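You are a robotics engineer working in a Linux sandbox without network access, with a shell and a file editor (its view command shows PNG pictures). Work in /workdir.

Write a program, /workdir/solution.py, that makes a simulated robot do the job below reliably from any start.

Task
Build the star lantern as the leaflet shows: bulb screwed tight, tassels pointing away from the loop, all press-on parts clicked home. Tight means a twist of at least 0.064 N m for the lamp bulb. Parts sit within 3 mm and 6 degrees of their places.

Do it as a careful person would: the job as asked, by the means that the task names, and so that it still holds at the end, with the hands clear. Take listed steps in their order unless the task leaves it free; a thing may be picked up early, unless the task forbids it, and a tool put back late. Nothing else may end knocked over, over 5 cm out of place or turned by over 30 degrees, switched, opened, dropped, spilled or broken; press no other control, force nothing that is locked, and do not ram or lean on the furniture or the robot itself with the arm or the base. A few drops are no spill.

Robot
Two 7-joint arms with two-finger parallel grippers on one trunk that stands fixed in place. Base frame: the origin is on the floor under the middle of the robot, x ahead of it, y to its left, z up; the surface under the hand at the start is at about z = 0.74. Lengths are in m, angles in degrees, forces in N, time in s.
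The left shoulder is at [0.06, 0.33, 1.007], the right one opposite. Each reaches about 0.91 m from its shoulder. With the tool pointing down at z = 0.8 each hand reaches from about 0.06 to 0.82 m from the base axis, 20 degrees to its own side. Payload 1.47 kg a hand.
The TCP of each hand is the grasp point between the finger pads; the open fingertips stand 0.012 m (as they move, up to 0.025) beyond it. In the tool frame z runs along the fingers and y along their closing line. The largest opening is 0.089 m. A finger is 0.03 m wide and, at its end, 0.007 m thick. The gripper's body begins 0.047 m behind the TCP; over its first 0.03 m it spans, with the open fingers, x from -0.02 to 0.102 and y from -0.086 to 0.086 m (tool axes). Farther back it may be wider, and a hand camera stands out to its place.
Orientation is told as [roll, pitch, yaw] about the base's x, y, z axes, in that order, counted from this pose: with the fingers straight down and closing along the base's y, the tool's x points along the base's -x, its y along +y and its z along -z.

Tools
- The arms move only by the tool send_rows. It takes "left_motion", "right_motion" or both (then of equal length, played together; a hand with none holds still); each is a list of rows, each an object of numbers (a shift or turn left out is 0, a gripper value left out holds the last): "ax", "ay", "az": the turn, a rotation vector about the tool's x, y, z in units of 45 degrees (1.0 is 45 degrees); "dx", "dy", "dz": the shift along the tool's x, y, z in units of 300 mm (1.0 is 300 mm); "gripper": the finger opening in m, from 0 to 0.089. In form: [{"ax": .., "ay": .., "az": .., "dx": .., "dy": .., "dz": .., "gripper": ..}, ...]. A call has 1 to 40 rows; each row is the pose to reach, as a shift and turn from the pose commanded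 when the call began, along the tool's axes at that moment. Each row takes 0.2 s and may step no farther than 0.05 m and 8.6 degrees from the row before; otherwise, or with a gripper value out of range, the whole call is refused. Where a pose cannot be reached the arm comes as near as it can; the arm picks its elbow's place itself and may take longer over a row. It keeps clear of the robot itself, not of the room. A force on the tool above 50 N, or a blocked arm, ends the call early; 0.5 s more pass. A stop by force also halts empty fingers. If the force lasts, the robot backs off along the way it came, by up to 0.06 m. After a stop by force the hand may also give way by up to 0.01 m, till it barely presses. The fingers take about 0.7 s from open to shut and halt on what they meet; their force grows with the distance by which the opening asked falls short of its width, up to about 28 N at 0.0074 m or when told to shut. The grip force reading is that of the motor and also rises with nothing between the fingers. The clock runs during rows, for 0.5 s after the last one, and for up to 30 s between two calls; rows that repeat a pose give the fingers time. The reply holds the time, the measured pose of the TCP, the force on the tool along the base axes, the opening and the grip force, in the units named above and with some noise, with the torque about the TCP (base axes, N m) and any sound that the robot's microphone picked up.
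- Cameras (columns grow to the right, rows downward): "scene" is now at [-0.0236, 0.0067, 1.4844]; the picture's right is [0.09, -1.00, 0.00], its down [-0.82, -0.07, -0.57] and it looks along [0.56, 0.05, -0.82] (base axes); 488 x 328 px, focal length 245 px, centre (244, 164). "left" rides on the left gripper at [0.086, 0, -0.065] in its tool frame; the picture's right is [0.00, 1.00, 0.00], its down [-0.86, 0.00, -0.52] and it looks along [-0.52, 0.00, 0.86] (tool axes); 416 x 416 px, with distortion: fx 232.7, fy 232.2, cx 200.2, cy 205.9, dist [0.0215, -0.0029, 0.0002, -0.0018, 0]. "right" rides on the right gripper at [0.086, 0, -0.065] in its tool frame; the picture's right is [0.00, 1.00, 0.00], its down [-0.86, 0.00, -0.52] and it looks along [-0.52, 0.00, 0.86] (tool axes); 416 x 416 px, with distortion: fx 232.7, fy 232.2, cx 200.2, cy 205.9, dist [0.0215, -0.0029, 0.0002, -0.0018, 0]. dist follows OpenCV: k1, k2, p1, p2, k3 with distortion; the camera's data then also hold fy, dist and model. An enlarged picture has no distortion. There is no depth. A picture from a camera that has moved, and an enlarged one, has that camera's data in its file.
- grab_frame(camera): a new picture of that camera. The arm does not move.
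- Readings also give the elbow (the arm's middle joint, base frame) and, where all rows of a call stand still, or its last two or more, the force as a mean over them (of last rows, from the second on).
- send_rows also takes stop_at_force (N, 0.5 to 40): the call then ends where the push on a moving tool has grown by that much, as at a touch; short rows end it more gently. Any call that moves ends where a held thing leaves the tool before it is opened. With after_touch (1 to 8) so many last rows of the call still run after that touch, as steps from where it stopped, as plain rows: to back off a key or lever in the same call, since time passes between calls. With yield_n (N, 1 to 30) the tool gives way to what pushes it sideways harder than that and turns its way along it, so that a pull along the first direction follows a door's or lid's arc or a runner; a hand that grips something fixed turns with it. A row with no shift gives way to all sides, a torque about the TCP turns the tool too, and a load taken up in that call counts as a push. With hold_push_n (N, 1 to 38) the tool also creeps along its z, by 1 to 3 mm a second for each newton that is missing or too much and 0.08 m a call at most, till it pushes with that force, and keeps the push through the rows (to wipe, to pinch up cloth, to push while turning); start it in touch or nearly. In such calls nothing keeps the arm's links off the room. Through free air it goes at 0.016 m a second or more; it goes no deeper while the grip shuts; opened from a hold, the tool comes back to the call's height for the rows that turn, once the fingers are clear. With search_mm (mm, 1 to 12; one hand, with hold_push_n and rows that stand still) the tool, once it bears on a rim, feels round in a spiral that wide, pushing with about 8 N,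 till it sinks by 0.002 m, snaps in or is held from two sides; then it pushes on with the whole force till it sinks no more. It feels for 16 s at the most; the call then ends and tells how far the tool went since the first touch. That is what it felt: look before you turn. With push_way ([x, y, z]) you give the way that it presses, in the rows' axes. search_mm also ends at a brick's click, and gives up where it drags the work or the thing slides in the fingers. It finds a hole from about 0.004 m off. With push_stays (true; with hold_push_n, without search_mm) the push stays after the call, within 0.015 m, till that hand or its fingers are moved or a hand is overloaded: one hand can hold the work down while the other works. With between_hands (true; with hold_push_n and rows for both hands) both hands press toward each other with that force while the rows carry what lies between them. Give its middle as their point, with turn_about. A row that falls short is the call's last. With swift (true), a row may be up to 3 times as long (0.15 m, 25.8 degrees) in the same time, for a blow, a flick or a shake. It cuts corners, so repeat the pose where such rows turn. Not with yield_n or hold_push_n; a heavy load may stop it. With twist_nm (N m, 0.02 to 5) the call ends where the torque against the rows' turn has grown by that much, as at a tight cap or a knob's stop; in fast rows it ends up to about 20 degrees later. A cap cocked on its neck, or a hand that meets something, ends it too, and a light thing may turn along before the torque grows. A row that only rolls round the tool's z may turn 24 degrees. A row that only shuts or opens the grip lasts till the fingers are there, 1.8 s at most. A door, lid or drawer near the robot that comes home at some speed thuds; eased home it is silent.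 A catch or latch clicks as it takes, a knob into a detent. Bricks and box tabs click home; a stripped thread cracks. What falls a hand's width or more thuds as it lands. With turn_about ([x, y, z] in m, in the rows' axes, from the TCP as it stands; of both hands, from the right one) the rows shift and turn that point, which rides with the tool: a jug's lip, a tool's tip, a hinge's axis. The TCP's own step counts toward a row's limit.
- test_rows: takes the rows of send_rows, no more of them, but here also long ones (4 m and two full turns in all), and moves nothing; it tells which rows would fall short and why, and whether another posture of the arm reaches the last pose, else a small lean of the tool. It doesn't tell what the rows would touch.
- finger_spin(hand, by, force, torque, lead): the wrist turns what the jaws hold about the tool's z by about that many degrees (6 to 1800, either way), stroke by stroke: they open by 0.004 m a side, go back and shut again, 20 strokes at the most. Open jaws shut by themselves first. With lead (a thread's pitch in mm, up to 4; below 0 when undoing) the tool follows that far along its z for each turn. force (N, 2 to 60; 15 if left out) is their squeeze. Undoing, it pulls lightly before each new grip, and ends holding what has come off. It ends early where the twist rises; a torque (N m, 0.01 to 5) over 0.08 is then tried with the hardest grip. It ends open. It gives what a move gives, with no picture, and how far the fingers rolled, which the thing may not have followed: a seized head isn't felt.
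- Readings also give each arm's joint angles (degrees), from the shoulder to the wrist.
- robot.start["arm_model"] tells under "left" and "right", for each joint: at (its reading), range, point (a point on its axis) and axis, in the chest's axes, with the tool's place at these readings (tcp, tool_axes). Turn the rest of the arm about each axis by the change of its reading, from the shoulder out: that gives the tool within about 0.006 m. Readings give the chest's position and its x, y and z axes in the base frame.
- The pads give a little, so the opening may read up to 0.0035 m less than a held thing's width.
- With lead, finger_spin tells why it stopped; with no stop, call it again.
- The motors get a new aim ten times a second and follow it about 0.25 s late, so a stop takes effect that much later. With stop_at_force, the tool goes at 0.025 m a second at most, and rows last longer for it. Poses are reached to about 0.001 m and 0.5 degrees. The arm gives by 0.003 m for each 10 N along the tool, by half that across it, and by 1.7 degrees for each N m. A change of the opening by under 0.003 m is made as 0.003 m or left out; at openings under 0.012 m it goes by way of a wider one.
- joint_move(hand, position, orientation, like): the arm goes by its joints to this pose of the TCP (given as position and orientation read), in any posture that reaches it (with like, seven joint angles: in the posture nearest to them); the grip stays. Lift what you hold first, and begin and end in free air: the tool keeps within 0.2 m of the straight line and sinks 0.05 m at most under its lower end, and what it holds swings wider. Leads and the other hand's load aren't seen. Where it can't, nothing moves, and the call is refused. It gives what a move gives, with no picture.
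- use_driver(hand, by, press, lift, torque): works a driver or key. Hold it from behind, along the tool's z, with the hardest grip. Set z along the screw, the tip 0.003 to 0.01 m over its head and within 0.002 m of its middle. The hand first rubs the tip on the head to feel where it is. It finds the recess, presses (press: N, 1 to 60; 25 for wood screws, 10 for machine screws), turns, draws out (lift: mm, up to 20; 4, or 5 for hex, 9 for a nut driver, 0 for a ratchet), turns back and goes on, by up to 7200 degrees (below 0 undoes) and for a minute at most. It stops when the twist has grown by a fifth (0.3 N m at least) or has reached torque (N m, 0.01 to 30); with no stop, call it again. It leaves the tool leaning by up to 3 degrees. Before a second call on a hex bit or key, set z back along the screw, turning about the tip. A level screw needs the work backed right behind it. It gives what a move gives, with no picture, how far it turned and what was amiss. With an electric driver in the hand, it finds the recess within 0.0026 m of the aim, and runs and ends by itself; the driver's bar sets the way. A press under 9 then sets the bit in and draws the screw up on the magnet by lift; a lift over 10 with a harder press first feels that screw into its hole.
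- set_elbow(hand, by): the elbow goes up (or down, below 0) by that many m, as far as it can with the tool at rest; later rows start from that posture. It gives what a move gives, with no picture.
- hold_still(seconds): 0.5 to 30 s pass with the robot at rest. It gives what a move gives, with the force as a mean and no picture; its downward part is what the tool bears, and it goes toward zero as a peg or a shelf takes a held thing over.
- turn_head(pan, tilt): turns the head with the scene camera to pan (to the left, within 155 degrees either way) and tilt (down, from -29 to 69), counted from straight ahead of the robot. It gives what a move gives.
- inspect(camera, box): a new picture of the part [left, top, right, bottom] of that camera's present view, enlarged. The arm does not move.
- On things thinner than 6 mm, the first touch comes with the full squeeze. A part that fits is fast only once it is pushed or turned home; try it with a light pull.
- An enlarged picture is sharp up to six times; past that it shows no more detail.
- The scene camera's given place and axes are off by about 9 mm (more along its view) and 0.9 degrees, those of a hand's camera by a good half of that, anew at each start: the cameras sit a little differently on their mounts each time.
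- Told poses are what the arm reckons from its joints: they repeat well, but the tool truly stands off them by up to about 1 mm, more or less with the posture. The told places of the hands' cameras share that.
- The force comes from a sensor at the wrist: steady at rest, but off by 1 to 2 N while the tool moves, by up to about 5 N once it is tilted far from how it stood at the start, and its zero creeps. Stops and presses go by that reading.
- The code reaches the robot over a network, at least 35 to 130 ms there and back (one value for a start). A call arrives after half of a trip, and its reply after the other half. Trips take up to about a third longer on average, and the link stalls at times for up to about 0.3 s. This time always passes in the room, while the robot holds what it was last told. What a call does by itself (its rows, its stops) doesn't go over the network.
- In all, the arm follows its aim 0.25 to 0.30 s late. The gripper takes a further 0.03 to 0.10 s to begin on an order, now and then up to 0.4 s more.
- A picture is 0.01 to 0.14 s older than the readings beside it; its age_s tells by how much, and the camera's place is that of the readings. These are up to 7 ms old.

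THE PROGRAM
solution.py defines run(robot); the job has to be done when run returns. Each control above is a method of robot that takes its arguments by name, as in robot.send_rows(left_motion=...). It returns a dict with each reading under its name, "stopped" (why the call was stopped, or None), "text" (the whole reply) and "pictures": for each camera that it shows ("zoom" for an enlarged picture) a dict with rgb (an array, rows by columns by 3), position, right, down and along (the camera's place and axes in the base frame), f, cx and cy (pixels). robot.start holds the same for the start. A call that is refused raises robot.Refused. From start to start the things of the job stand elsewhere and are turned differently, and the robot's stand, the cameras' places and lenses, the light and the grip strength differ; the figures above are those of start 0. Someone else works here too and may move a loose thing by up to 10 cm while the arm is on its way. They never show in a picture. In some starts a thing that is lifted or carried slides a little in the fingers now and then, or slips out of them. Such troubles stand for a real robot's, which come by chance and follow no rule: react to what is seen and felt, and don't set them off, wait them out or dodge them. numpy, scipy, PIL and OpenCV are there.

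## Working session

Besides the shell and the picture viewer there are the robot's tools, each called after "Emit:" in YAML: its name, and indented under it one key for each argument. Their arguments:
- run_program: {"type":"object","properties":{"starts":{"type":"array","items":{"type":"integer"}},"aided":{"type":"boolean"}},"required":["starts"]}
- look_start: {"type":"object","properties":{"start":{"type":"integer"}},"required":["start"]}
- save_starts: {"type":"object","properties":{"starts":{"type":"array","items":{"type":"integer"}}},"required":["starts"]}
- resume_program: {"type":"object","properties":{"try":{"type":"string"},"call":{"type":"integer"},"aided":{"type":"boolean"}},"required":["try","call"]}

Start 0 reads:
clock: 0.0
left_position: [0.361, 0.1518, 1.0856]
left_orientation: [0.0, 0.0, 0.0]
left_wrist_force: [0.0, 0.0, 0.0]
left_torque: [0.0, 0.0, 0.0]
left_finger_gap: 0.0888
left_grip_force: 0.0
left_joint angles: [61.5, -27.7, -23.5, 121.2, -10.7, 84.6, -138.5]
left_elbow: [0.034, 0.4222, 1.2891]
right_position: [0.5808, -0.3026, 1.0089]
right_orientation: [0.0, 0.0, 0.0]
right_wrist_force: [0.0, 0.0, 0.0]
right_torque: [0.0, 0.0, 0.0]
right_finger_gap: 0.0888
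right_grip_force: 0.1
right_joint angles: [116.7, -41.7, -89.4, 96.8, -41.9, 85.4, -148.3]
right_elbow: [0.1948, -0.4799, 1.226]
chest position: [-0.0, -0.0001, 1.007]
chest axes: [[1.0, 0.0004, 0.0], [-0.0004, 1.0, 0.0], [0.0, 0.0, 1.0]]
head pan, tilt: [4.9, 55.6]
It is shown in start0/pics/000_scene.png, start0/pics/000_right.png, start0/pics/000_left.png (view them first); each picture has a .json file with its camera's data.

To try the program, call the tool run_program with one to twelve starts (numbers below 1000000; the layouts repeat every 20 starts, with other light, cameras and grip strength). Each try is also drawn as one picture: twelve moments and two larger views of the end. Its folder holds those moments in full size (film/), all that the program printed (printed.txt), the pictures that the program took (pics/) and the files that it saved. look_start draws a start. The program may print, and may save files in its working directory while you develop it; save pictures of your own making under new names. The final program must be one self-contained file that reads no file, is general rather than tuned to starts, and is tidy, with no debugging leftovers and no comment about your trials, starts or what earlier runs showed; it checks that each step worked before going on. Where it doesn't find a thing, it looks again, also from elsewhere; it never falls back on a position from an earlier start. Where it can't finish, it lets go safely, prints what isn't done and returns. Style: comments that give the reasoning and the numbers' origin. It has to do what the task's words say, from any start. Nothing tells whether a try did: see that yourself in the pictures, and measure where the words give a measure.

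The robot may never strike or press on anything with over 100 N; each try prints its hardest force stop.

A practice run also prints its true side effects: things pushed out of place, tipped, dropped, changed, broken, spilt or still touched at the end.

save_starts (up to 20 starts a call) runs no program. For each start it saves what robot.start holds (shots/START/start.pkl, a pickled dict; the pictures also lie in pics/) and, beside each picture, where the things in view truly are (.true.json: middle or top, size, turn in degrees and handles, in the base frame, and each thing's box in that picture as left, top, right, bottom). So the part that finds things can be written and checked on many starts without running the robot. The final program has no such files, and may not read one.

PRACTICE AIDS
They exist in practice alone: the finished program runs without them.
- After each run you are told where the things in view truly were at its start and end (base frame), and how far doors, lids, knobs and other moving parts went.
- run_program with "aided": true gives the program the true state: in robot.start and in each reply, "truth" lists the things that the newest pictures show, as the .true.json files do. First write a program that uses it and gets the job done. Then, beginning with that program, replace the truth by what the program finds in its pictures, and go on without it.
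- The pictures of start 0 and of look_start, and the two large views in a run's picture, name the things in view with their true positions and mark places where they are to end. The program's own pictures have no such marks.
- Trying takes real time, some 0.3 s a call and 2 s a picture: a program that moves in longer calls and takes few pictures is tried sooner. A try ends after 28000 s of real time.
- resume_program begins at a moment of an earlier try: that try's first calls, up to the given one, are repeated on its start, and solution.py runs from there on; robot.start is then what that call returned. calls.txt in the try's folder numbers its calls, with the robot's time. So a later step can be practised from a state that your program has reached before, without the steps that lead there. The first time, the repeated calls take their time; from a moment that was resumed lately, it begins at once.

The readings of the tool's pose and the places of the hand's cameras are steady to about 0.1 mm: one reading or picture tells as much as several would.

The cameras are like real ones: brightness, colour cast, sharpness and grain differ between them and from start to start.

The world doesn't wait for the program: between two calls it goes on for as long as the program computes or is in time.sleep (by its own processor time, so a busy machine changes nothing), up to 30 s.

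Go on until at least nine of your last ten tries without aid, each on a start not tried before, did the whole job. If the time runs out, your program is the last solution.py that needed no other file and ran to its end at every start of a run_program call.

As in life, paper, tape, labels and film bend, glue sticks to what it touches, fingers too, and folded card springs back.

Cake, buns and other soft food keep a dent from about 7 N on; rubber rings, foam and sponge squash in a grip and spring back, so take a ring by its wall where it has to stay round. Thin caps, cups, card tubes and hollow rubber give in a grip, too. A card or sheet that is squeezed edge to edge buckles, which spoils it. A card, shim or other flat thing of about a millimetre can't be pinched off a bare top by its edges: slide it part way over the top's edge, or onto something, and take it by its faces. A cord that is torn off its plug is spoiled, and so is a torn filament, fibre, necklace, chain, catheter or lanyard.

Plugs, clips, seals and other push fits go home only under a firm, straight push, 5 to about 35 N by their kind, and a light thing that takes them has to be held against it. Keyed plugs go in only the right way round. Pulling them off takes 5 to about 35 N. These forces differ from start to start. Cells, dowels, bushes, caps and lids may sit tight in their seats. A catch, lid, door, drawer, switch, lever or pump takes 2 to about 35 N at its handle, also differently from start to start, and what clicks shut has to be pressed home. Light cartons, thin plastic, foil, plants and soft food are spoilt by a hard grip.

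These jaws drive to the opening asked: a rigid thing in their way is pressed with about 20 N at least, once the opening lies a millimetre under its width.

```bash
cd /workdir; ls -laR . | head -50; cat start0/pics/*.json; nproc; free -g; python3 -V
```

```text
.:
total 16
drwxr-xr-x  4 agent agent 4096 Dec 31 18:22 .
drwxr-xr-x 22 root  root  4096 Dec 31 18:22 ..
drwxr-xr-x  2 agent agent 4096 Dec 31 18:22 pics
drwxr-xr-x  3 agent agent 4096 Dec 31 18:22 start0

./pics:
total 8
drwxr-xr-x 2 agent agent 4096 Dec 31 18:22 .
drwxr-xr-x 4 agent agent 4096 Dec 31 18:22 ..

./start0:
total 12
drwxr-xr-x 3 agent agent 4096 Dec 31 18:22 .
drwxr-xr-x 4 agent agent 4096 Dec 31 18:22 ..
drwxr-xr-x 2 agent agent 4096 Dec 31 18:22 pics

./start0/pics:
total 716
drwxr-xr-x 2 agent agent   4096 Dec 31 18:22 .
drwxr-xr-x 3 agent agent   4096 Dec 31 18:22 ..
-rw-r--r-- 1 agent agent    274 Jan  1  1970 000_left.json
-rw-r--r-- 1 agent agent 262115 Jan  1  1970 000_left.png
-rw-r--r-- 1 agent agent    275 Jan  1  1970 000_right.json
-rw-r--r-- 1 agent agent 208184 Jan  1  1970 000_right.png
-rw-r--r-- 1 agent agent    199 Jan  1  1970 000_scene.json
-rw-r--r-- 1 agent agent 240239 Jan  1  1970 000_scene.png
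{"position": [0.2746, 0.152, 1.1501], "right": [-0.0008, 1.0, -0.0007], "down": [0.8554, 0.001, 0.5181], "along": [0.5181, -0.0002, -0.8554], "f": 232.7, "cx": 200.2, "cy": 205.9, "fy": 232.2, "dist": [0.0215, -0.0029, 0.0002, -0.0018, 0], "model": "radial", "age_s": 0.044}{"position": [0.4935, -0.3016, 1.0736], "right": [0.0001, 1.0, -0.001], "down": [0.8558, 0.0003, 0.5173], "along": [0.5173, -0.0008, -0.8558], "f": 232.7, "cx": 200.2, "cy": 205.9, "fy": 232.2, "dist": [0.0215, -0.0029, 0.0002, -0.0018, 0], "model": "radial", "age_s": 0.051}{"position": [-0.0236, 0.0067, 1.4844], "right": [0.0853, -0.9964, 0.0], "down": [-0.8218, -0.0703, -0.5654], "along": [0.5634, 0.0482, -0.8248], "f": 244.7, "cx": 244.0, "cy": 164.0, "age_s": 0.023}2
               total        used        free      shared  buff/cache   available
Mem:               3           0           3           0           0           3
Swap:              0           0           0
Python 3.13.15
```

View /workdir/start0/pics/000_scene.png

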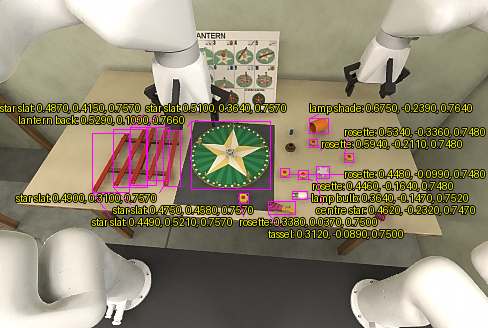

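View /workdir/start0/pics/000_right.png

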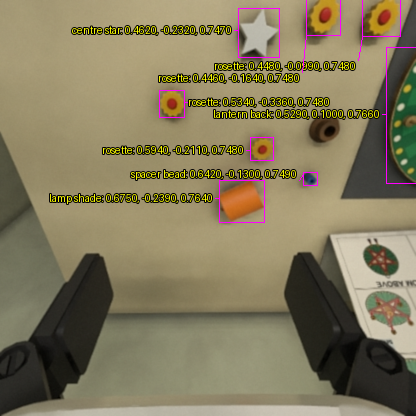

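View /workdir/start0/pics/000_left.png

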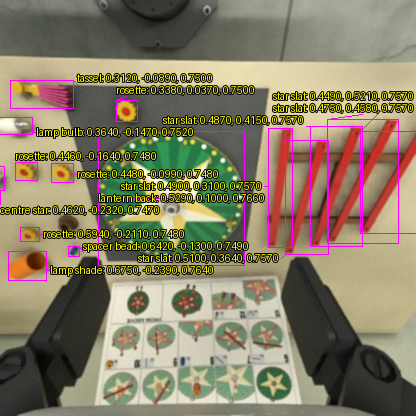

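Emit:
save_starts:
  starts: [0,1,2,3,4,5,6,7,8,9]

```text
shots/0: start.pkl, pics/000_scene.true.json, pics/000_right.true.json, pics/000_left.true.json
shots/1: start.pkl, pics/000_scene.true.json, pics/000_right.true.json, pics/000_left.true.json
shots/2: start.pkl, pics/000_scene.true.json, pics/000_right.true.json, pics/000_left.true.json
shots/3: start.pkl, pics/000_scene.true.json, pics/000_right.true.json, pics/000_left.true.json
shots/4: start.pkl, pics/000_scene.true.json, pics/000_right.true.json, pics/000_left.true.json
shots/5: start.pkl, pics/000_scene.true.json, pics/000_right.true.json, pics/000_left.true.json
shots/6: start.pkl, pics/000_scene.true.json, pics/000_right.true.json, pics/000_left.true.json
shots/7: start.pkl, pics/000_scene.true.json, pics/000_right.true.json, pics/000_left.true.json
shots/8: start.pkl, pics/000_scene.true.json, pics/000_right.true.json, pics/000_left.true.json
shots/9: start.pkl, pics/000_scene.true.json, pics/000_right.true.json, pics/000_left.true.json
```

Emit:
look_start:
  start: 0

```text
clock: 0.0
left_position: [0.361, 0.1518, 1.0856]
left_orientation: [0.0, 0.0, 0.0]
left_wrist_force: [0.0, 0.0, 0.0]
left_torque: [0.0, 0.0, 0.0]
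left_finger_gap: 0.0888
left_grip_force: 0.0
left_joint angles: [61.5, -27.7, -23.5, 121.2, -10.7, 84.6, -138.5]
left_elbow: [0.034, 0.4222, 1.2891]
right_position: [0.5808, -0.3026, 1.0089]
right_orientation: [0.0, 0.0, 0.0]
right_wrist_force: [0.0, 0.0, 0.0]
right_torque: [0.0, 0.0, 0.0]
right_finger_gap: 0.0888
right_grip_force: 0.1
right_joint angles: [116.7, -41.7, -89.4, 96.8, -41.9, 85.4, -148.3]
right_elbow: [0.1948, -0.4799, 1.226]
chest position: [-0.0, -0.0001, 1.007]
chest axes: [[1.0, 0.0004, 0.0], [-0.0004, 1.0, 0.0], [0.0, 0.0, 1.0]]
head pan, tilt: [4.9, 55.6]
pictures: runs/002_start0/pics/000_scene.png, runs/002_start0/pics/000_right.png, runs/002_start0/pics/000_left.png
```

```bash
cd /workdir; cat shots/0/pics/000_scene.true.json; echo; cat shots/0/pics/000_left.true.json; echo; python3 -c "
import pickle
d=pickle.load(open('shots/0/start.pkl','rb'))
for k,v in d.items():
    if k=='pictures':
        for c,p in v.items(): print(c,{a:(b if a!='rgb' else b.shape) for a,b in p.items()})
    else: print(k,repr(v))
"; pip list 2>/dev/null
```

```text
{"time_s": 0.0, "things": [{"name": "lantern back", "centre": [0.529, 0.1, 0.766], "size": [0.292, 0.314, 0.048], "yaw": -90.0, "tilt": 0, "foot_top_z": [0.742, 0.789], "box": [191, 121, 270, 189]}, {"name": "star slat", "centre": [0.49, 0.31, 0.757], "size": [0.258, 0.016, 0.006], "yaw": 4.0, "tilt": 0, "foot_top_z": [0.754, 0.76], "box": [163, 130, 180, 186]}, {"name": "star slat", "centre": [0.51, 0.364, 0.757], "size": [0.258, 0.016, 0.006], "yaw": -1.0, "tilt": 0, "foot_top_z": [0.754, 0.76], "box": [146, 127, 169, 180]}, {"name": "star slat", "centre": [0.487, 0.415, 0.757], "size": [0.258, 0.016, 0.006], "yaw": 0.0, "tilt": 0, "foot_top_z": [0.754, 0.76], "box": [130, 127, 156, 185]}, {"name": "star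 slat", "centre": [0.475, 0.458, 0.757], "size": [0.258, 0.016, 0.006], "yaw": -5.0, "tilt": 0, "foot_top_z": [0.754, 0.76], "box": [113, 129, 147, 187]}, {"name": "star slat", "centre": [0.449, 0.521, 0.757], "size": [0.258, 0.016, 0.006], "yaw": -5.0, "tilt": 0, "foot_top_z": [0.754, 0.76], "box": [92, 133, 129, 192]}, {"name": "spacer bead", "centre": [0.642, -0.13, 0.749], "size": [0.014, 0.013, 0.018], "yaw": -30.0, "tilt": 0, "foot_top_z": [0.74, 0.758]}, {"name": "rosette", "centre": [0.338, 0.037, 0.75], "size": [0.03, 0.03, 0.016], "yaw": -17.0, "tilt": 0, "foot_top_z": [0.742, 0.758], "box": [239, 193, 248, 203]}, {"name": "rosette", "centre": [0.448, -0.099, 0.748], "size": [0.03, 0.03, 0.016], "yaw": -77.0, "tilt": 0, "foot_top_z": [0.74, 0.756], "box": [280, 168, 289, 177]}, {"name": "rosette", "centre": [0.594, -0.211, 0.748], "size": [0.03, 0.03, 0.016], "yaw": -70.0, "tilt": 0, "foot_top_z": [0.74, 0.756], "box": [309, 139, 317, 147]}, {"name": "rosette", "centre": [0.446, -0.164, 0.748], "size": [0.03, 0.03, 0.016], "yaw": 123.0, "tilt": 0, "foot_top_z": [0.74, 0.756], "box": [298, 170, 308, 179]}, {"name": "rosette", "centre": [0.534, -0.336, 0.748], "size": [0.03, 0.03, 0.016], "yaw": 105.0, "tilt": 0, "foot_top_z": [0.74, 0.756], "box": [344, 153, 353, 162]}, {"name": "lamp bulb", "centre": [0.364, -0.147, 0.752], "size": [0.025, 0.025, 0.046], "yaw": 95.0, "tilt": 90, "foot_top_z": [0.74, 0.765], "box": [292, 191, 307, 199]}, {"name": "lamp shade", "centre": [0.675, -0.239, 0.764], "size": [0.048, 0.048, 0.063], "yaw": -62.0, "tilt": 90, "foot_top_z": [0.74, 0.788], "box": [309, 118, 328, 133]}, {"name": "centre star", "centre": [0.462, -0.232, 0.747], "size": [0.046, 0.043, 0.014], "yaw": 11.0, "tilt": 0, "foot_top_z": [0.74, 0.754], "box": [316, 166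, 329, 178]}, {"name": "tassel", "centre": [0.312, -0.089, 0.75], "size": [0.028, 0.082, 0.019], "yaw": 170.0, "tilt": 3, "foot_top_z": [0.738, 0.762], "box": [268, 201, 295, 214]}]}
{"time_s": 0.0, "things": [{"name": "lantern back", "centre": [0.529, 0.1, 0.766], "size": [0.292, 0.314, 0.048], "yaw": -90.0, "tilt": 0, "foot_top_z": [0.742, 0.789], "box": [98, 131, 244, 265]}, {"name": "star slat", "centre": [0.49, 0.31, 0.757], "size": [0.258, 0.016, 0.006], "yaw": 4.0, "tilt": 0, "foot_top_z": [0.754, 0.76], "box": [268, 128, 292, 247]}, {"name": "star slat", "centre": [0.51, 0.364, 0.757], "size": [0.258, 0.016, 0.006], "yaw": -1.0, "tilt": 0, "foot_top_z": [0.754, 0.76], "box": [285, 140, 328, 254]}, {"name": "star slat", "centre": [0.487, 0.415, 0.757], "size": [0.258, 0.016, 0.006], "yaw": 0.0, "tilt": 0, "foot_top_z": [0.754, 0.76], "box": [310, 126, 362, 246]}, {"name": "star slat", "centre": [0.475, 0.458, 0.757], "size": [0.258, 0.016, 0.006], "yaw": -5.0, "tilt": 0, "foot_top_z": [0.754, 0.76], "box": [327, 119, 398, 243]}, {"name": "star slat", "centre": [0.449, 0.521, 0.757], "size": [0.258, 0.016, 0.006], "yaw": -5.0, "tilt": 0, "foot_top_z": [0.754, 0.76], "box": [360, 131, 418, 233]}, {"name": "spacer bead", "centre": [0.642, -0.13, 0.749], "size": [0.014, 0.013, 0.018], "yaw": -30.0, "tilt": 0, "foot_top_z": [0.74, 0.758], "box": [68, 246, 79, 256]}, {"name": "rosette", "centre": [0.338, 0.037, 0.75], "size": [0.03, 0.03, 0.016], "yaw": -17.0, "tilt": 0, "foot_top_z": [0.742, 0.758], "box": [116, 100, 137, 121]}, {"name": "rosette", "centre": [0.448, -0.099, 0.748], "size": [0.03, 0.03, 0.016], "yaw": -77.0, "tilt": 0, "foot_top_z": [0.74, 0.756], "box": [51, 163, 73, 182]}, {"name": "rosette", "centre": [0.594, -0.211, 0.748], "size": [0.03, 0.03, 0.016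], "yaw": -70.0, "tilt": 0, "foot_top_z": [0.74, 0.756], "box": [20, 227, 39, 241]}, {"name": "rosette", "centre": [0.446, -0.164, 0.748], "size": [0.03, 0.03, 0.016], "yaw": 123.0, "tilt": 0, "foot_top_z": [0.74, 0.756], "box": [15, 162, 37, 180]}, {"name": "rosette", "centre": [0.534, -0.336, 0.748], "size": [0.03, 0.03, 0.016], "yaw": 105.0, "tilt": 0, "foot_top_z": [0.74, 0.756]}, {"name": "lamp bulb", "centre": [0.364, -0.147, 0.752], "size": [0.025, 0.025, 0.046], "yaw": 95.0, "tilt": 90, "foot_top_z": [0.74, 0.765], "box": [-3, 117, 32, 134]}, {"name": "lamp shade", "centre": [0.675, -0.239, 0.764], "size": [0.048, 0.048, 0.063], "yaw": -62.0, "tilt": 90, "foot_top_z": [0.74, 0.788], "box": [8, 251, 46, 280]}, {"name": "centre star", "centre": [0.462, -0.232, 0.747], "size": [0.046, 0.043, 0.014], "yaw": 11.0, "tilt": 0, "foot_top_z": [0.74, 0.754], "box": [-19, 166, 4, 190]}, {"name": "tassel", "centre": [0.312, -0.089, 0.75], "size": [0.028, 0.082, 0.019], "yaw": 170.0, "tilt": 3, "foot_top_z": [0.738, 0.762], "box": [10, 80, 73, 108]}]}
stopped None
text 'clock: 0.0\nleft_position: [0.361, 0.1518, 1.0856]\nleft_orientation: [0.0, 0.0, 0.0]\nleft_wrist_force: [0.0, 0.0, 0.0]\nleft_torque: [0.0, 0.0, 0.0]\nleft_finger_gap: 0.0888\nleft_grip_force: 0.0\nleft_joint angles: [61.5, -27.7, -23.5, 121.2, -10.7, 84.6, -138.5]\nleft_elbow: [0.034, 0.4222, 1.2891]\nright_position: [0.5808, -0.3026, 1.0089]\nright_orientation: [0.0, 0.0, 0.0]\nright_wrist_force: [0.0, 0.0, 0.0]\nright_torque: [0.0, 0.0, 0.0]\nright_finger_gap: 0.0888\nright_grip_force: 0.1\nright_joint angles: [116.7, -41.7, -89.4, 96.8, -41.9, 85.4, -148.3]\nright_elbow: [0.1948, -0.4799, 1.226]\nchest position: [-0.0, -0.0001, 1.007]\nchest axes: [[1.0, 0.0004, 0.0], [-0.0004, 1.0, 0.0], [0.0, 0.0, 1.0]]\nhead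 pan, tilt: [4.9, 55.6]'
clock 0.0
left_position [0.361, 0.1518, 1.0856]
left_orientation [0.0, 0.0, 0.0]
left_wrist_force [0.0, 0.0, 0.0]
left_torque [0.0, 0.0, 0.0]
left_finger_gap 0.0888
left_grip_force 0.0
left_joint angles [61.5, -27.7, -23.5, 121.2, -10.7, 84.6, -138.5]
left_elbow [0.034, 0.4222, 1.2891]
right_position [0.5808, -0.3026, 1.0089]
right_orientation [0.0, 0.0, 0.0]
right_wrist_force [0.0, 0.0, 0.0]
right_torque [0.0, 0.0, 0.0]
right_finger_gap 0.0888
right_grip_force 0.1
right_joint angles [116.7, -41.7, -89.4, 96.8, -41.9, 85.4, -148.3]
right_elbow [0.1948, -0.4799, 1.226]
chest position [-0.0, -0.0001, 1.007]
chest axes [[1.0, 0.0004, 0.0], [-0.0004, 1.0, 0.0], [0.0, 0.0, 1.0]]
head pan, tilt [4.9, 55.6]
scene {'position': array([-0.0236,  0.0067,  1.4844]), 'right': array([ 0.0853, -0.9964,  0.    ]), 'down': array([-0.8218, -0.0703, -0.5654]), 'along': array([ 0.5634,  0.0482, -0.8248]), 'f': 244.7, 'cx': 244.0, 'cy': 164.0, 'age_s': 0.023, 'rgb': (328, 488, 3)}
right {'position': array([ 0.4935, -0.3016,  1.0736]), 'right': array([ 1.e-04,  1.e+00, -1.e-03]), 'down': array([8.558e-01, 3.000e-04, 5.173e-01]), 'along': array([ 5.173e-01, -8.000e-04, -8.558e-01]), 'f': 232.7, 'cx': 200.2, 'cy': 205.9, 'fy': 232.2, 'dist': array([ 0.0215, -0.0029,  0.0002, -0.0018,  0.    ]), 'model': 'radial', 'age_s': 0.051, 'rgb': (416, 416, 3)}
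left {'position': array([0.2746, 0.152 , 1.1501]), 'right': array([-8.e-04,  1.e+00, -7.e-04]), 'down': array([0.8554, 0.001 , 0.5181]), 'along': array([ 5.181e-01, -2.000e-04, -8.554e-01]), 'f': 232.7, 'cx': 200.2, 'cy': 205.9, 'fy': 232.2, 'dist': array([ 0.0215, -0.0029,  0.0002, -0.0018,  0.    ]), 'model': 'radial', 'age_s': 0.044, 'rgb': (416, 416, 3)}
arm_model {'left': {'at': [61.52, -27.67, -23.47, 121.18, -10.71, 84.57, -138.48], 'range': [[-175.0, 175.0], [-116.0, 118.0], [-175.0, 175.0], [-3.0, 181.0], [-175.0, 175.0], [-95.0, 178.0], [-175.0, 175.0]], 'point': [[0.06, 0.33, 0.0], [0.06, 0.33, 0.0], [-0.0049, 0.4496, 0.2595], [0.0338, 0.4221, 0.2819], [0.3041, 0.2022, 0.3254], [0.3041, 0.2022, 0.3254], [0.3611, 0.1518, 0.2285]], 'axis': [[0.0, 0.0, -1.0], [0.879, 0.4768, 0.0], [0.2214, -0.4082, -0.8856], [0.6381, 0.7474, -0.185], [-0.7456, 0.6597, 0.0941], [0.6627, 0.7489, 0.0001], [-0.0005, 0.0003, 1.0]], 'slides': [False, False, False, False, False, False, False], 'tcp': [0.3611, 0.1517, 0.0787], 'tool_axes': [[-1.0, -0.0003, -0.0005], [-0.0003, 1.0, -0.0003], [0.0005, -0.0003, -1.0]]}, 'right': {'at': [116.72, -41.74, -89.43, 96.76, -41.88, 85.37, -148.31], 'range': [[-175.0, 175.0], [-116.0, 118.0], [-175.0, 175.0], [-3.0, 181.0], [-175.0, 175.0], [-95.0, 178.0], [-175.0, 175.0]], 'point': [[0.06, -0.33, 0.0], [0.06, -0.33, 0.0], [0.1477, -0.5042, 0.2186], [0.1944, -0.4803, 0.219], [0.5162, -0.3427, 0.2486], [0.5162, -0.3427, 0.2486], [0.5808, -0.3028, 0.1516]], 'axis': [[0.0, 0.0, 1.0], [-0.8932, -0.4496, 0.0], [0.2993, -0.5946, 0.7462], [-0.3444, 0.662, 0.6657], [0.8484, 0.5231, -0.0813], [-0.5248, 0.8513, 0.0004], [-0.0007, 0.0, -1.0]], 'slides': [False, False, False, False, False, False, False], 'tcp': [0.5807, -0.3028, 0.0018], 'tool_axes': [[-1.0, 0.0007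, 0.0007], [0.0007, 1.0, 0.0], [-0.0007, 0.0, -1.0]]}}
```

```bash
cd /workdir; mkdir -p dev; cat > solution.py <<'EOF'
import numpy as np, pickle
from PIL import Image
def run(robot):
    def z(cam, box, name):
        r = robot.inspect(camera=cam, box=box)
        p = r["pictures"]["zoom"]
        print(name, {k:(v if k!='rgb' else v.shape) for k,v in p.items()})
        print(r["text"])
    z("scene",[185,25,295,110],"leaf")
    z("scene",[185,110,280,200],"back")
    z("left",[90,270,300,416],"leaf2")
    z("left",[90,120,250,280],"back2")
    z("scene",[230,110,360,220],"parts")
    z("right",[200,0,416,216],"parts2")
EOF
```

```text
(no output)
```

Emit:
run_program:
  starts: [0]
  aided: true

```text
start 0: the program ran to its end; ended at 0 s after 6 calls; force stops 0; side effects: none; picture: runs/003_start0/film.png
truly, at the start (base frame, m): lantern back middle [0.529, 0.1, 0.766], turned -90.0 degrees; star slat middle [0.49, 0.31, 0.757], turned 4.0 degrees; star slat middle [0.51, 0.364, 0.757], turned -1.0 degrees; star slat middle [0.487, 0.415, 0.757], turned 0.0 degrees; star slat middle [0.475, 0.458, 0.757], turned -5.0 degrees; star slat middle [0.449, 0.521, 0.757], turned -5.0 degrees; spacer bead middle [0.642, -0.13, 0.749], turned -30.0 degrees; rosette middle [0.338, 0.037, 0.75], turned -17.0 degrees; rosette middle [0.448, -0.099, 0.748], turned -77.0 degrees; rosette middle [0.594, -0.211, 0.748], turned -70.0 degrees; rosette middle [0.446, -0.164, 0.748], turned 123.0 degrees; rosette middle [0.534, -0.336, 0.748], turned 105.0 degrees; lamp bulb middle [0.364, -0.147, 0.752], turned 95.0 degrees; lamp shade middle [0.675, -0.239, 0.764], turned -62.0 degrees; centre star middle [0.462, -0.232, 0.747], turned 11.0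 degrees; tassel middle [0.312, -0.089, 0.75], turned 170.0 degrees
truly, at the end (base frame, m): lantern back middle [0.529, 0.1, 0.766], turned -90.0 degrees; star slat middle [0.49, 0.31, 0.757], turned 4.0 degrees; star slat middle [0.51, 0.364, 0.757], turned -1.0 degrees; star slat middle [0.487, 0.415, 0.757], turned 0.0 degrees; star slat middle [0.475, 0.458, 0.757], turned -5.0 degrees; star slat middle [0.449, 0.521, 0.757], turned -5.0 degrees; spacer bead middle [0.642, -0.13, 0.749], turned -30.0 degrees; rosette middle [0.338, 0.037, 0.75], turned -17.0 degrees; rosette middle [0.448, -0.099, 0.748], turned -77.0 degrees; rosette middle [0.594, -0.211, 0.748], turned -70.0 degrees; rosette middle [0.446, -0.164, 0.748], turned 123.0 degrees; rosette middle [0.534, -0.336, 0.748], turned 105.0 degrees; lamp bulb middle [0.364, -0.147, 0.752], turned 95.0 degrees; lamp shade middle [0.675, -0.239, 0.764], turned -62.0 degrees; centre star middle [0.462, -0.232, 0.747], turned 11.0 degrees; tassel middle [0.312, -0.089, 0.75], turned 170.0 degrees
leaf {'position': array([-0.0235,  0.0068,  1.4844]), 'right': array([ 0.085 , -0.9964,  0.    ]), 'down': array([-0.8218, -0.0701, -0.5654]), 'along': array([ 0.5634,  0.048 , -0.8248]), 'f': 944.3, 'cx': 259.4, 'cy': 536.4, 'age_s': 0.03, 'rgb': (328, 488, 3)}
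3.86 times; it has an f, cx and cy of its own
back {'position': array([-0.0235,  0.0067,  1.4844]), 'right': array([ 0.0849, -0.9964,  0.    ]), 'down': array([-0.8218, -0.07  , -0.5654]), 'along': array([ 0.5634,  0.048 , -0.8248]), 'f': 891.9, 'cx': 285.9, 'cy': 196.8, 'age_s': 0.046, 'rgb': (328, 488, 3)}
3.64 times; it has an f, cx and cy of its own
leaf2 {'position': array([0.2747, 0.1518, 1.1502]), 'right': array([-0.e+00,  1.e+00, -8.e-04]), 'down': array([8.550e-01, 4.000e-04, 5.188e-01]), 'along': array([ 5.188e-01, -7.000e-04, -8.549e-01]), 'f': 463.8, 'cx': 217.5, 'cy': -11.8, 'age_s': 0.027, 'rgb': (416, 416, 3)}
1.99 times; it has an f, cx and cy of its own
back2 {'position': array([0.2747, 0.1518, 1.1502]), 'right': array([-0.e+00,  1.e+00, -9.e-04]), 'down': array([8.550e-01, 4.000e-04, 5.187e-01]), 'along': array([ 5.187e-01, -8.000e-04, -8.549e-01]), 'f': 605.5, 'cx': 285.5, 'cy': 223.3, 'age_s': 0.021, 'rgb': (416, 416, 3)}
2.60 times; it has an f, cx and cy of its own
parts {'position': array([-0.0235,  0.0067,  1.4844]), 'right': array([ 0.0848, -0.9964,  0.    ]), 'down': array([-0.8218, -0.07  , -0.5654]), 'along': array([ 0.5634,  0.048 , -0.8248]), 'f': 729.7, 'cx': 91.9, 'cy': 161.0, 'age_s': 0.026, 'rgb': (328, 488, 3)}
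2.98 times; it has an f, cx and cy of its own
parts2 {'position': array([ 0.4933, -0.3019,  1.0736]), 'right': array([ 5.0e-04,  1.0e+00, -1.2e-03]), 'down': array([8.56e-01, 2.00e-04, 5.17e-01]), 'along': array([ 0.517 , -0.0012, -0.856 ]), 'f': 453.2, 'cx': 0.2, 'cy': 396.1, 'age_s': 0.037, 'rgb': (416, 416, 3)}
1.95 times; it has an f, cx and cy of its own
```

```bash
cd /workdir; ls -R runs/003_start0; cat runs/003_start0/calls.txt
```

```text
runs/003_start0:
calls.txt
film
film.png
pics
printed.txt
solution.py

runs/003_start0/film:
00_0s.png
01_0s.png
02_0s.png
03_0s.png
04_0s.png
05_0s.png
06_0s.png
07_0s.png
08_0s.png
09_0s.png
10_0s.png
11_0s.png

runs/003_start0/pics:
000_left.json
000_left.png
000_right.json
000_right.png
000_scene.json
000_scene.png
001_zoom.json
001_zoom.png
002_zoom.json
002_zoom.png
003_zoom.json
003_zoom.png
004_zoom.json
004_zoom.png
005_zoom.json
005_zoom.png
006_zoom.json
006_zoom.png
1 0.0 s inspect
2 0.1 s inspect
3 0.1 s inspect
4 0.2 s inspect
5 0.3 s inspect
6 0.3 s inspect
```

View /workdir/runs/003_start0/film.png

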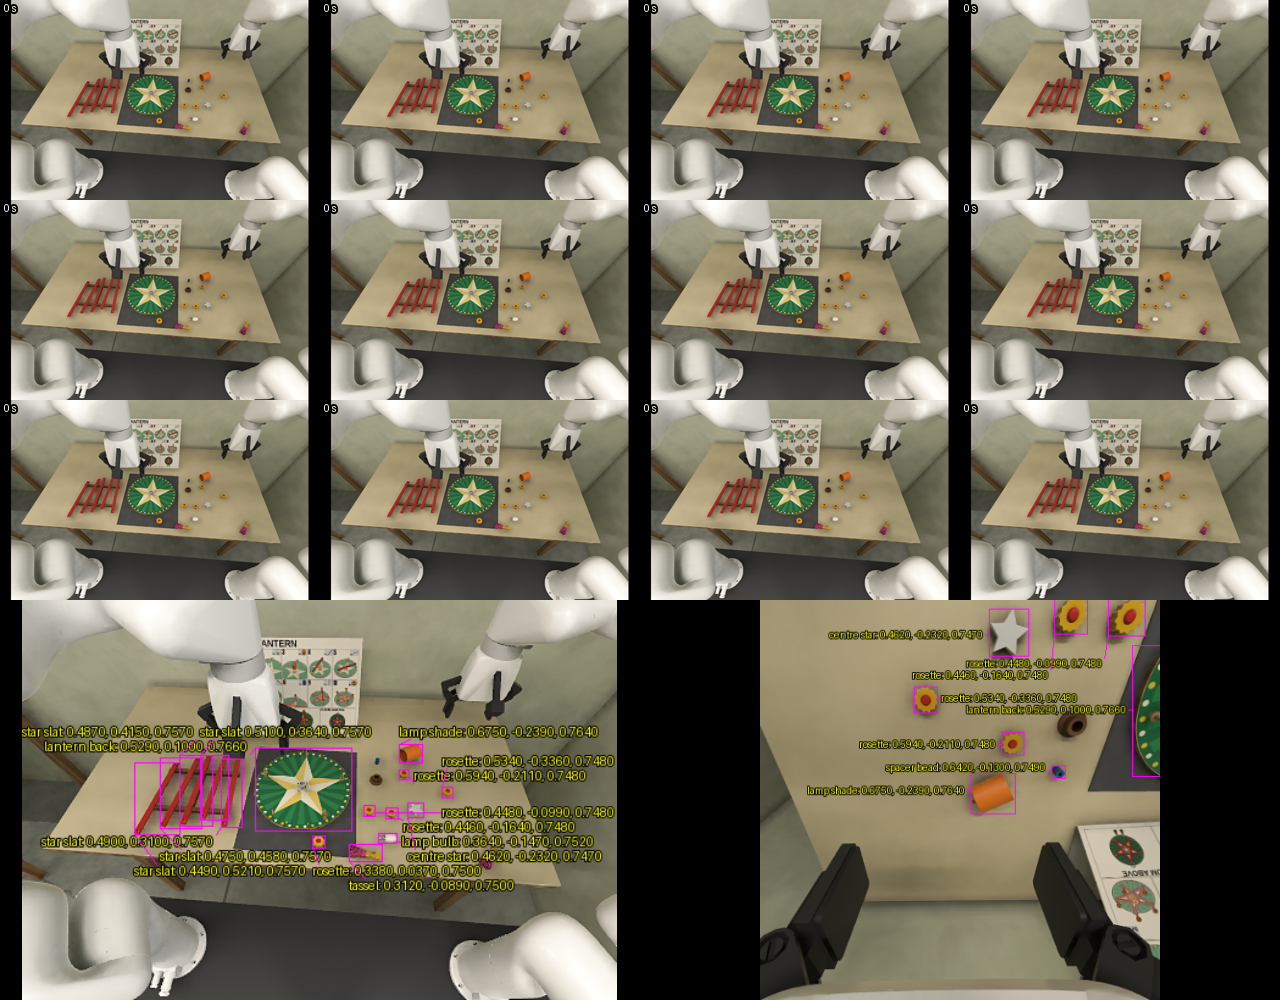

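```bash
cd /workdir; cat > dev/mont.py <<'EOF'
import sys
from PIL import Image
# usage: mont.py out cols scale files...
out=sys.argv[1]; cols=int(sys.argv[2]); sc=float(sys.argv[3]); fs=sys.argv[4:]
ims=[]
for f in fs:
    rot=0
    if '@' in f: f,rot=f.split('@'); rot=int(rot)
    im=Image.open(f).convert('RGB')
    if rot: im=im.rotate(rot,expand=True)
    ims.append(im.resize((int(im.width*sc),int(im.height*sc)),Image.LANCZOS))
w=max(i.width for i in ims); h=max(i.height for i in ims)
rows=(len(ims)+cols-1)//cols
M=Image.new('RGB',(w*cols,h*rows))
for k,i in enumerate(ims): M.paste(i,((k%cols)*w,(k//cols)*h))
M.save(out)
EOF
P=runs/003_start0/pics; python3 dev/mont.py pics/m.png 3 1.3 $P/001_zoom.png $P/002_zoom.png $P/005_zoom.png $P/003_zoom.png@180 $P/004_zoom.png@180 $P/006_zoom.png@180
```

```text
(no output)
```

View /workdir/pics/m.png

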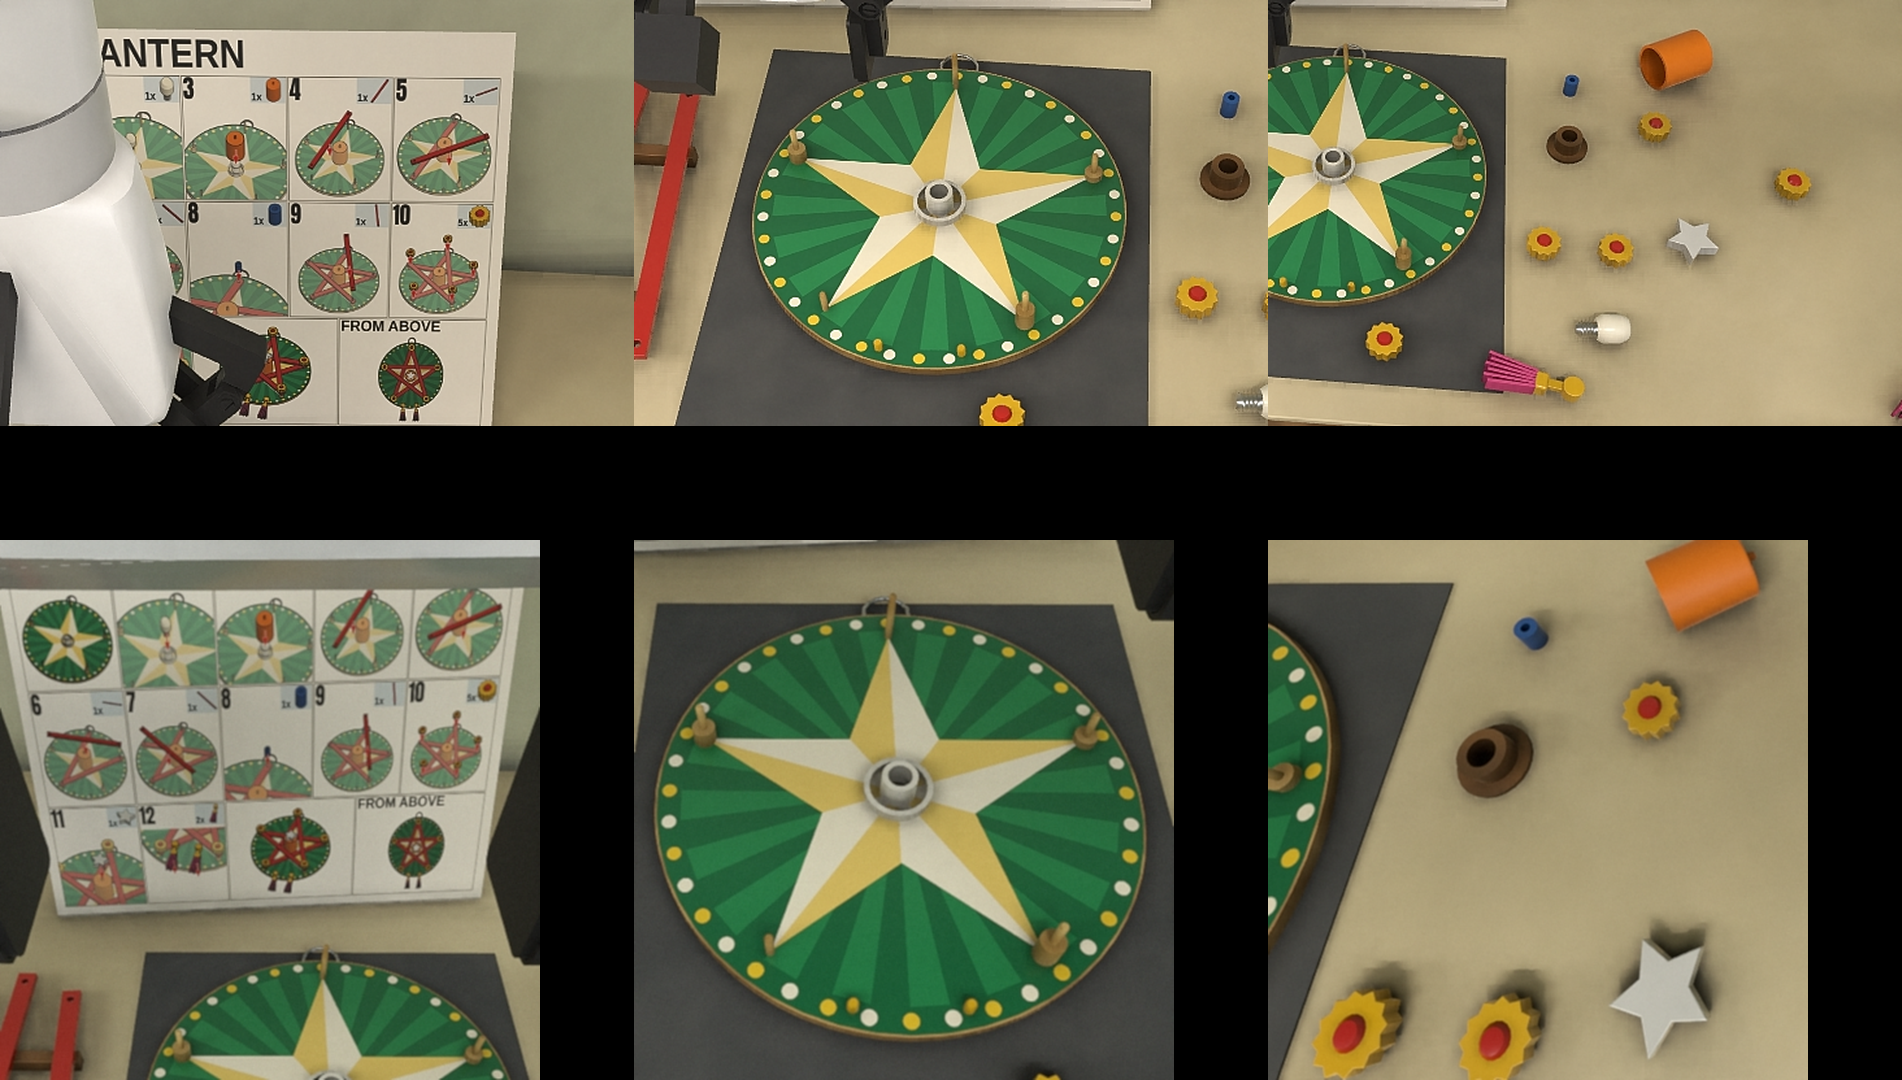

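Emit:
save_starts:
  starts: [0]

```text
shots/0: start.pkl, pics/000_scene.true.json, pics/000_right.true.json, pics/000_left.true.json
```

```bash
cd /workdir; cat > dev/starts.py <<'EOF'
import pickle, json, sys
from PIL import Image
ims=[]
for s in range(10):
    d=pickle.load(open(f'shots/{s}/start.pkl','rb'))
    Image.fromarray(d['pictures']['scene']['rgb']).save(f'pics/s{s}.png')
    print(s,d['left_position'],d['right_position'],d['head pan, tilt'],d['chest position'], d['pictures']['scene']['position'], d['pictures']['scene']['f'],d['pictures']['left']['f'],d['pictures']['left']['cx'],d['pictures']['left']['cy'])
    th={}
    for c in ('scene','left','right'):
        for t in json.load(open(f'shots/{s}/pics/000_{c}.true.json'))['things']:
            th[(t['name'],tuple(t['centre']))]=t
    print('   ','; '.join(f"{t['name'].split()[-1]} {t['centre'][0]:.2f},{t['centre'][1]:.2f},{t['centre'][2]:.3f} y{t['yaw']:.0f} t{t['tilt']}" for t in th.values()))
EOF
python3 dev/starts.py; python3 dev/mont.py pics/m.png 3 1.3 pics/s[1-9].png
```

```text
0 [0.361, 0.1518, 1.0856] [0.5808, -0.3026, 1.0089] [4.9, 55.6] [-0.0, -0.0001, 1.007] [-0.0236  0.0067  1.4844] 244.7 232.7 200.2 205.9
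    back 0.53,0.10,0.766 y-90 t0; slat 0.49,0.31,0.757 y4 t0; slat 0.51,0.36,0.757 y-1 t0; slat 0.49,0.41,0.757 y0 t0; slat 0.47,0.46,0.757 y-5 t0; slat 0.45,0.52,0.757 y-5 t0; bead 0.64,-0.13,0.749 y-30 t0; rosette 0.34,0.04,0.750 y-17 t0; rosette 0.45,-0.10,0.748 y-77 t0; rosette 0.59,-0.21,0.748 y-70 t0; rosette 0.45,-0.16,0.748 y123 t0; rosette 0.53,-0.34,0.748 y105 t0; bulb 0.36,-0.15,0.752 y95 t90; shade 0.68,-0.24,0.764 y-62 t90; star 0.46,-0.23,0.747 y11 t0; tassel 0.31,-0.09,0.750 y170 t3
1 [0.3878, 0.0534, 1.0761] [0.4489, -0.458, 1.0563] [-6.4, 53.5] [0.0001, -0.0001, 1.007] [-0.0213 -0.0091  1.4873] 192.5 232.7 200.2 205.9
    back 0.53,-0.05,0.766 y-90 t0; slat 0.45,0.17,0.757 y-9 t0; slat 0.48,0.22,0.757 y0 t0; slat 0.49,0.27,0.757 y0 t0; slat 0.48,0.31,0.757 y0 t0; slat 0.53,0.37,0.755 y-9 t5; bead 0.62,-0.38,0.749 y21 t0; rosette 0.33,-0.09,0.750 y-45 t0; rosette 0.50,-0.35,0.748 y-74 t0; rosette 0.75,-0.41,0.748 y-163 t0; rosette 0.69,-0.37,0.748 y86 t0; rosette 0.63,-0.46,0.748 y83 t0; bulb 0.52,-0.26,0.752 y-97 t90; shade 0.47,-0.50,0.764 y152 t90; star 0.63,-0.26,0.747 y-79 t0; tassel 0.31,-0.31,0.749 y160 t0
2 [0.4433, 0.1338, 0.9837] [0.4052, -0.2234, 1.0523] [0.1, 58.1] [0.0, 0.0001, 1.007] [-2.6500e-02  1.0000e-04  1.4809e+00] 228.7 232.7 200.2 205.9
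    back 0.48,0.05,0.766 y-90 t0; slat 0.46,0.24,0.743 y1 t0; slat 0.43,0.32,0.757 y3 t0; slat 0.44,0.36,0.757 y0 t0; slat 0.43,0.42,0.757 y-1 t0; slat 0.43,0.47,0.757 y0 t0; bead 0.62,-0.17,0.749 y-133 t0; rosette 0.57,-0.15,0.748 y20 t0; rosette 0.27,0.06,0.750 y168 t0; rosette 0.45,-0.21,0.748 y155 t0; rosette 0.55,-0.23,0.748 y-18 t0; rosette 0.41,-0.29,0.748 y27 t0; bulb 0.39,-0.18,0.752 y-89 t90; shade 0.29,-0.41,0.764 y-75 t90; star 0.33,-0.31,0.747 y72 t0; tassel 0.29,-0.17,0.749 y126 t0
3 [0.4627, -0.026, 1.0748] [0.3946, -0.4853, 1.0435] [-3.5, 57.6] [0.0, -0.0001, 1.0071] [-0.026  -0.0047  1.4816] 185.9 232.7 200.2 205.9
    back 0.48,-0.04,0.766 y-167 t0; slat 0.43,0.18,0.757 y0 t0; slat 0.44,0.22,0.757 y0 t0; slat 0.44,0.27,0.757 y0 t0; slat 0.39,0.30,0.757 y0 t0; slat 0.40,0.38,0.755 y-15 t41; bead 0.29,-0.28,0.749 y66 t0; rosette 0.29,-0.45,0.748 y-170 t0; rosette 0.45,-0.31,0.748 y-126 t0; rosette 0.56,-0.52,0.748 y90 t0; rosette 0.51,-0.48,0.748 y169 t0; rosette 0.26,-0.13,0.750 y-99 t0; bulb 0.28,-0.35,0.752 y154 t90; shade 0.41,-0.45,0.764 y-140 t90; star 0.35,-0.54,0.747 y-62 t0; tassel 0.65,-0.37,0.749 y28 t0
4 [0.3884, -0.0501, 1.0862] [0.4142, -0.4892, 1.054] [-18.0, 58.3] [-0.0, 0.0001, 1.007] [-0.0304 -0.0232  1.4808] 231.9 232.7 200.2 205.9
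    back 0.48,-0.10,0.766 y-90 t0; slat 0.40,0.10,0.757 y6 t0; slat 0.50,0.16,0.757 y3 t0; slat 0.44,0.21,0.757 y0 t0; slat 0.43,0.26,0.757 y0 t0; slat 0.40,0.32,0.757 y1 t0; bead 0.28,-0.19,0.751 y127 t0; rosette 0.51,-0.46,0.748 y-142 t0; rosette 0.53,-0.53,0.748 y98 t0; rosette 0.39,-0.49,0.748 y17 t0; rosette 0.62,-0.39,0.748 y49 t0; rosette 0.48,-0.36,0.748 y55 t0; bulb 0.27,-0.40,0.752 y178 t90; shade 0.64,-0.52,0.764 y-83 t90; star 0.28,-0.62,0.747 y109 t0; tassel 0.43,-0.58,0.749 y164 t0
5 [0.3744, 0.116, 1.0721] [0.3813, -0.2626, 1.0614] [-3.7, 57.8] [-0.0001, -0.0001, 1.0071] [-0.0262 -0.0049  1.4813] 232.3 232.7 200.2 205.9
    back 0.49,0.00,0.766 y-89 t0; slat 0.43,0.20,0.752 y-3 t4; slat 0.44,0.25,0.757 y1 t0; slat 0.42,0.30,0.757 y0 t0; slat 0.43,0.35,0.757 y-6 t0; slat 0.47,0.45,0.743 y3 t0; bead 0.59,-0.19,0.749 y-110 t0; rosette 0.38,-0.22,0.748 y-144 t0; rosette 0.58,-0.26,0.748 y-167 t0; rosette 0.45,-0.20,0.748 y57 t0; rosette 0.30,0.09,0.750 y-166 t0; rosette 0.45,-0.43,0.748 y4 t0; bulb 0.24,-0.12,0.752 y93 t90; shade 0.38,-0.32,0.764 y47 t90; star 0.56,-0.41,0.747 y-124 t0; tassel 0.28,-0.32,0.749 y83 t0
6 [0.4465, 0.1205, 0.9787] [0.4079, -0.2185, 1.0815] [1.6, 57.0] [-0.0001, 0.0, 1.0071] [-0.0251  0.0021  1.4824] 194.6 232.7 200.2 205.9
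    back 0.53,0.05,0.766 y-90 t0; slat 0.48,0.25,0.752 y-4 t4; slat 0.49,0.31,0.757 y0 t0; slat 0.49,0.36,0.757 y0 t0; slat 0.48,0.41,0.757 y-2 t0; slat 0.53,0.45,0.757 y2 t0; bead 0.43,-0.35,0.749 y-112 t0; rosette 0.67,-0.21,0.748 y28 t0; rosette 0.32,0.05,0.750 y63 t0; rosette 0.46,-0.25,0.748 y-43 t0; rosette 0.51,-0.15,0.748 y-17 t0; rosette 0.34,-0.08,0.750 y12 t0; bulb 0.28,-0.03,0.752 y68 t90; shade 0.57,-0.43,0.764 y-74 t90; star 0.36,-0.44,0.747 y151 t0; tassel 0.36,-0.23,0.749 y-153 t0
7 [0.3834, 0.0804, 1.0586] [0.4253, -0.2892, 1.0397] [-1.9, 53.4] [-0.0001, -0.0001, 1.007] [-0.0206 -0.0026  1.4874] 193.3 232.7 200.2 205.9
    back 0.58,0.05,0.766 y-90 t0; slat 0.49,0.27,0.757 y-4 t0; slat 0.53,0.32,0.757 y0 t0; slat 0.54,0.36,0.757 y0 t0; slat 0.57,0.40,0.757 y0 t0; slat 0.61,0.50,0.743 y-22 t0; bead 0.59,-0.21,0.749 y45 t0; rosette 0.48,-0.17,0.748 y15 t0; rosette 0.60,-0.43,0.748 y-160 t0; rosette 0.44,-0.27,0.748 y-161 t0; rosette 0.77,-0.20,0.748 y108 t0; rosette 0.53,-0.27,0.748 y69 t0; bulb 0.64,-0.29,0.752 y-37 t90; shade 0.78,-0.28,0.764 y177 t90; star 0.37,-0.20,0.747 y116 t0; tassel 0.43,-0.36,0.749 y-174 t0
8 [0.4467, 0.1212, 1.037] [0.4098, -0.2161, 1.0351] [2.7, 55.0] [0.0, -0.0001, 1.0071] [-0.0226  0.0037  1.4852] 251.1 232.7 200.2 205.9
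    back 0.53,0.05,0.766 y-90 t0; slat 0.58,0.26,0.755 y-1 t5; slat 0.52,0.30,0.757 y-3 t0; slat 0.49,0.36,0.757 y0 t0; slat 0.47,0.41,0.757 y3 t0; slat 0.53,0.50,0.743 y-16 t0; bead 0.43,-0.19,0.749 y-55 t0; rosette 0.33,-0.45,0.748 y-19 t0; rosette 0.32,-0.05,0.750 y110 t0; rosette 0.38,-0.17,0.748 y-32 t0; rosette 0.51,-0.30,0.748 y125 t0; rosette 0.69,-0.20,0.748 y13 t0; bulb 0.71,-0.26,0.752 y16 t90; shade 0.57,-0.45,0.764 y32 t90; star 0.49,-0.17,0.747 y170 t0; tassel 0.39,-0.34,0.749 y165 t0
9 [0.4543, 0.089, 0.9918] [0.4627, -0.2418, 0.9821] [-0.6, 51.5] [-0.0001, -0.0001, 1.007] [-1.8500e-02 -9.0000e-04  1.4901e+00] 243.1 232.7 200.2 205.9
    back 0.63,-0.05,0.766 y-90 t0; slat 0.63,0.15,0.757 y-3 t0; slat 0.57,0.20,0.757 y0 t0; slat 0.59,0.27,0.757 y0 t0; slat 0.59,0.30,0.757 y0 t0; slat 0.59,0.40,0.748 y-5 t90; bead 0.57,-0.27,0.749 y-84 t0; rosette 0.73,-0.55,0.748 y-11 t0; rosette 0.63,-0.58,0.748 y-85 t0; rosette 0.51,-0.26,0.748 y48 t0; rosette 0.59,-0.37,0.748 y138 t0; rosette 0.79,-0.26,0.748 y57 t0; bulb 0.44,-0.10,0.754 y49 t90; shade 0.45,-0.36,0.764 y31 t90; star 0.79,-0.34,0.747 y-172 t0; tassel 0.42,-0.21,0.751 y132 t0
```

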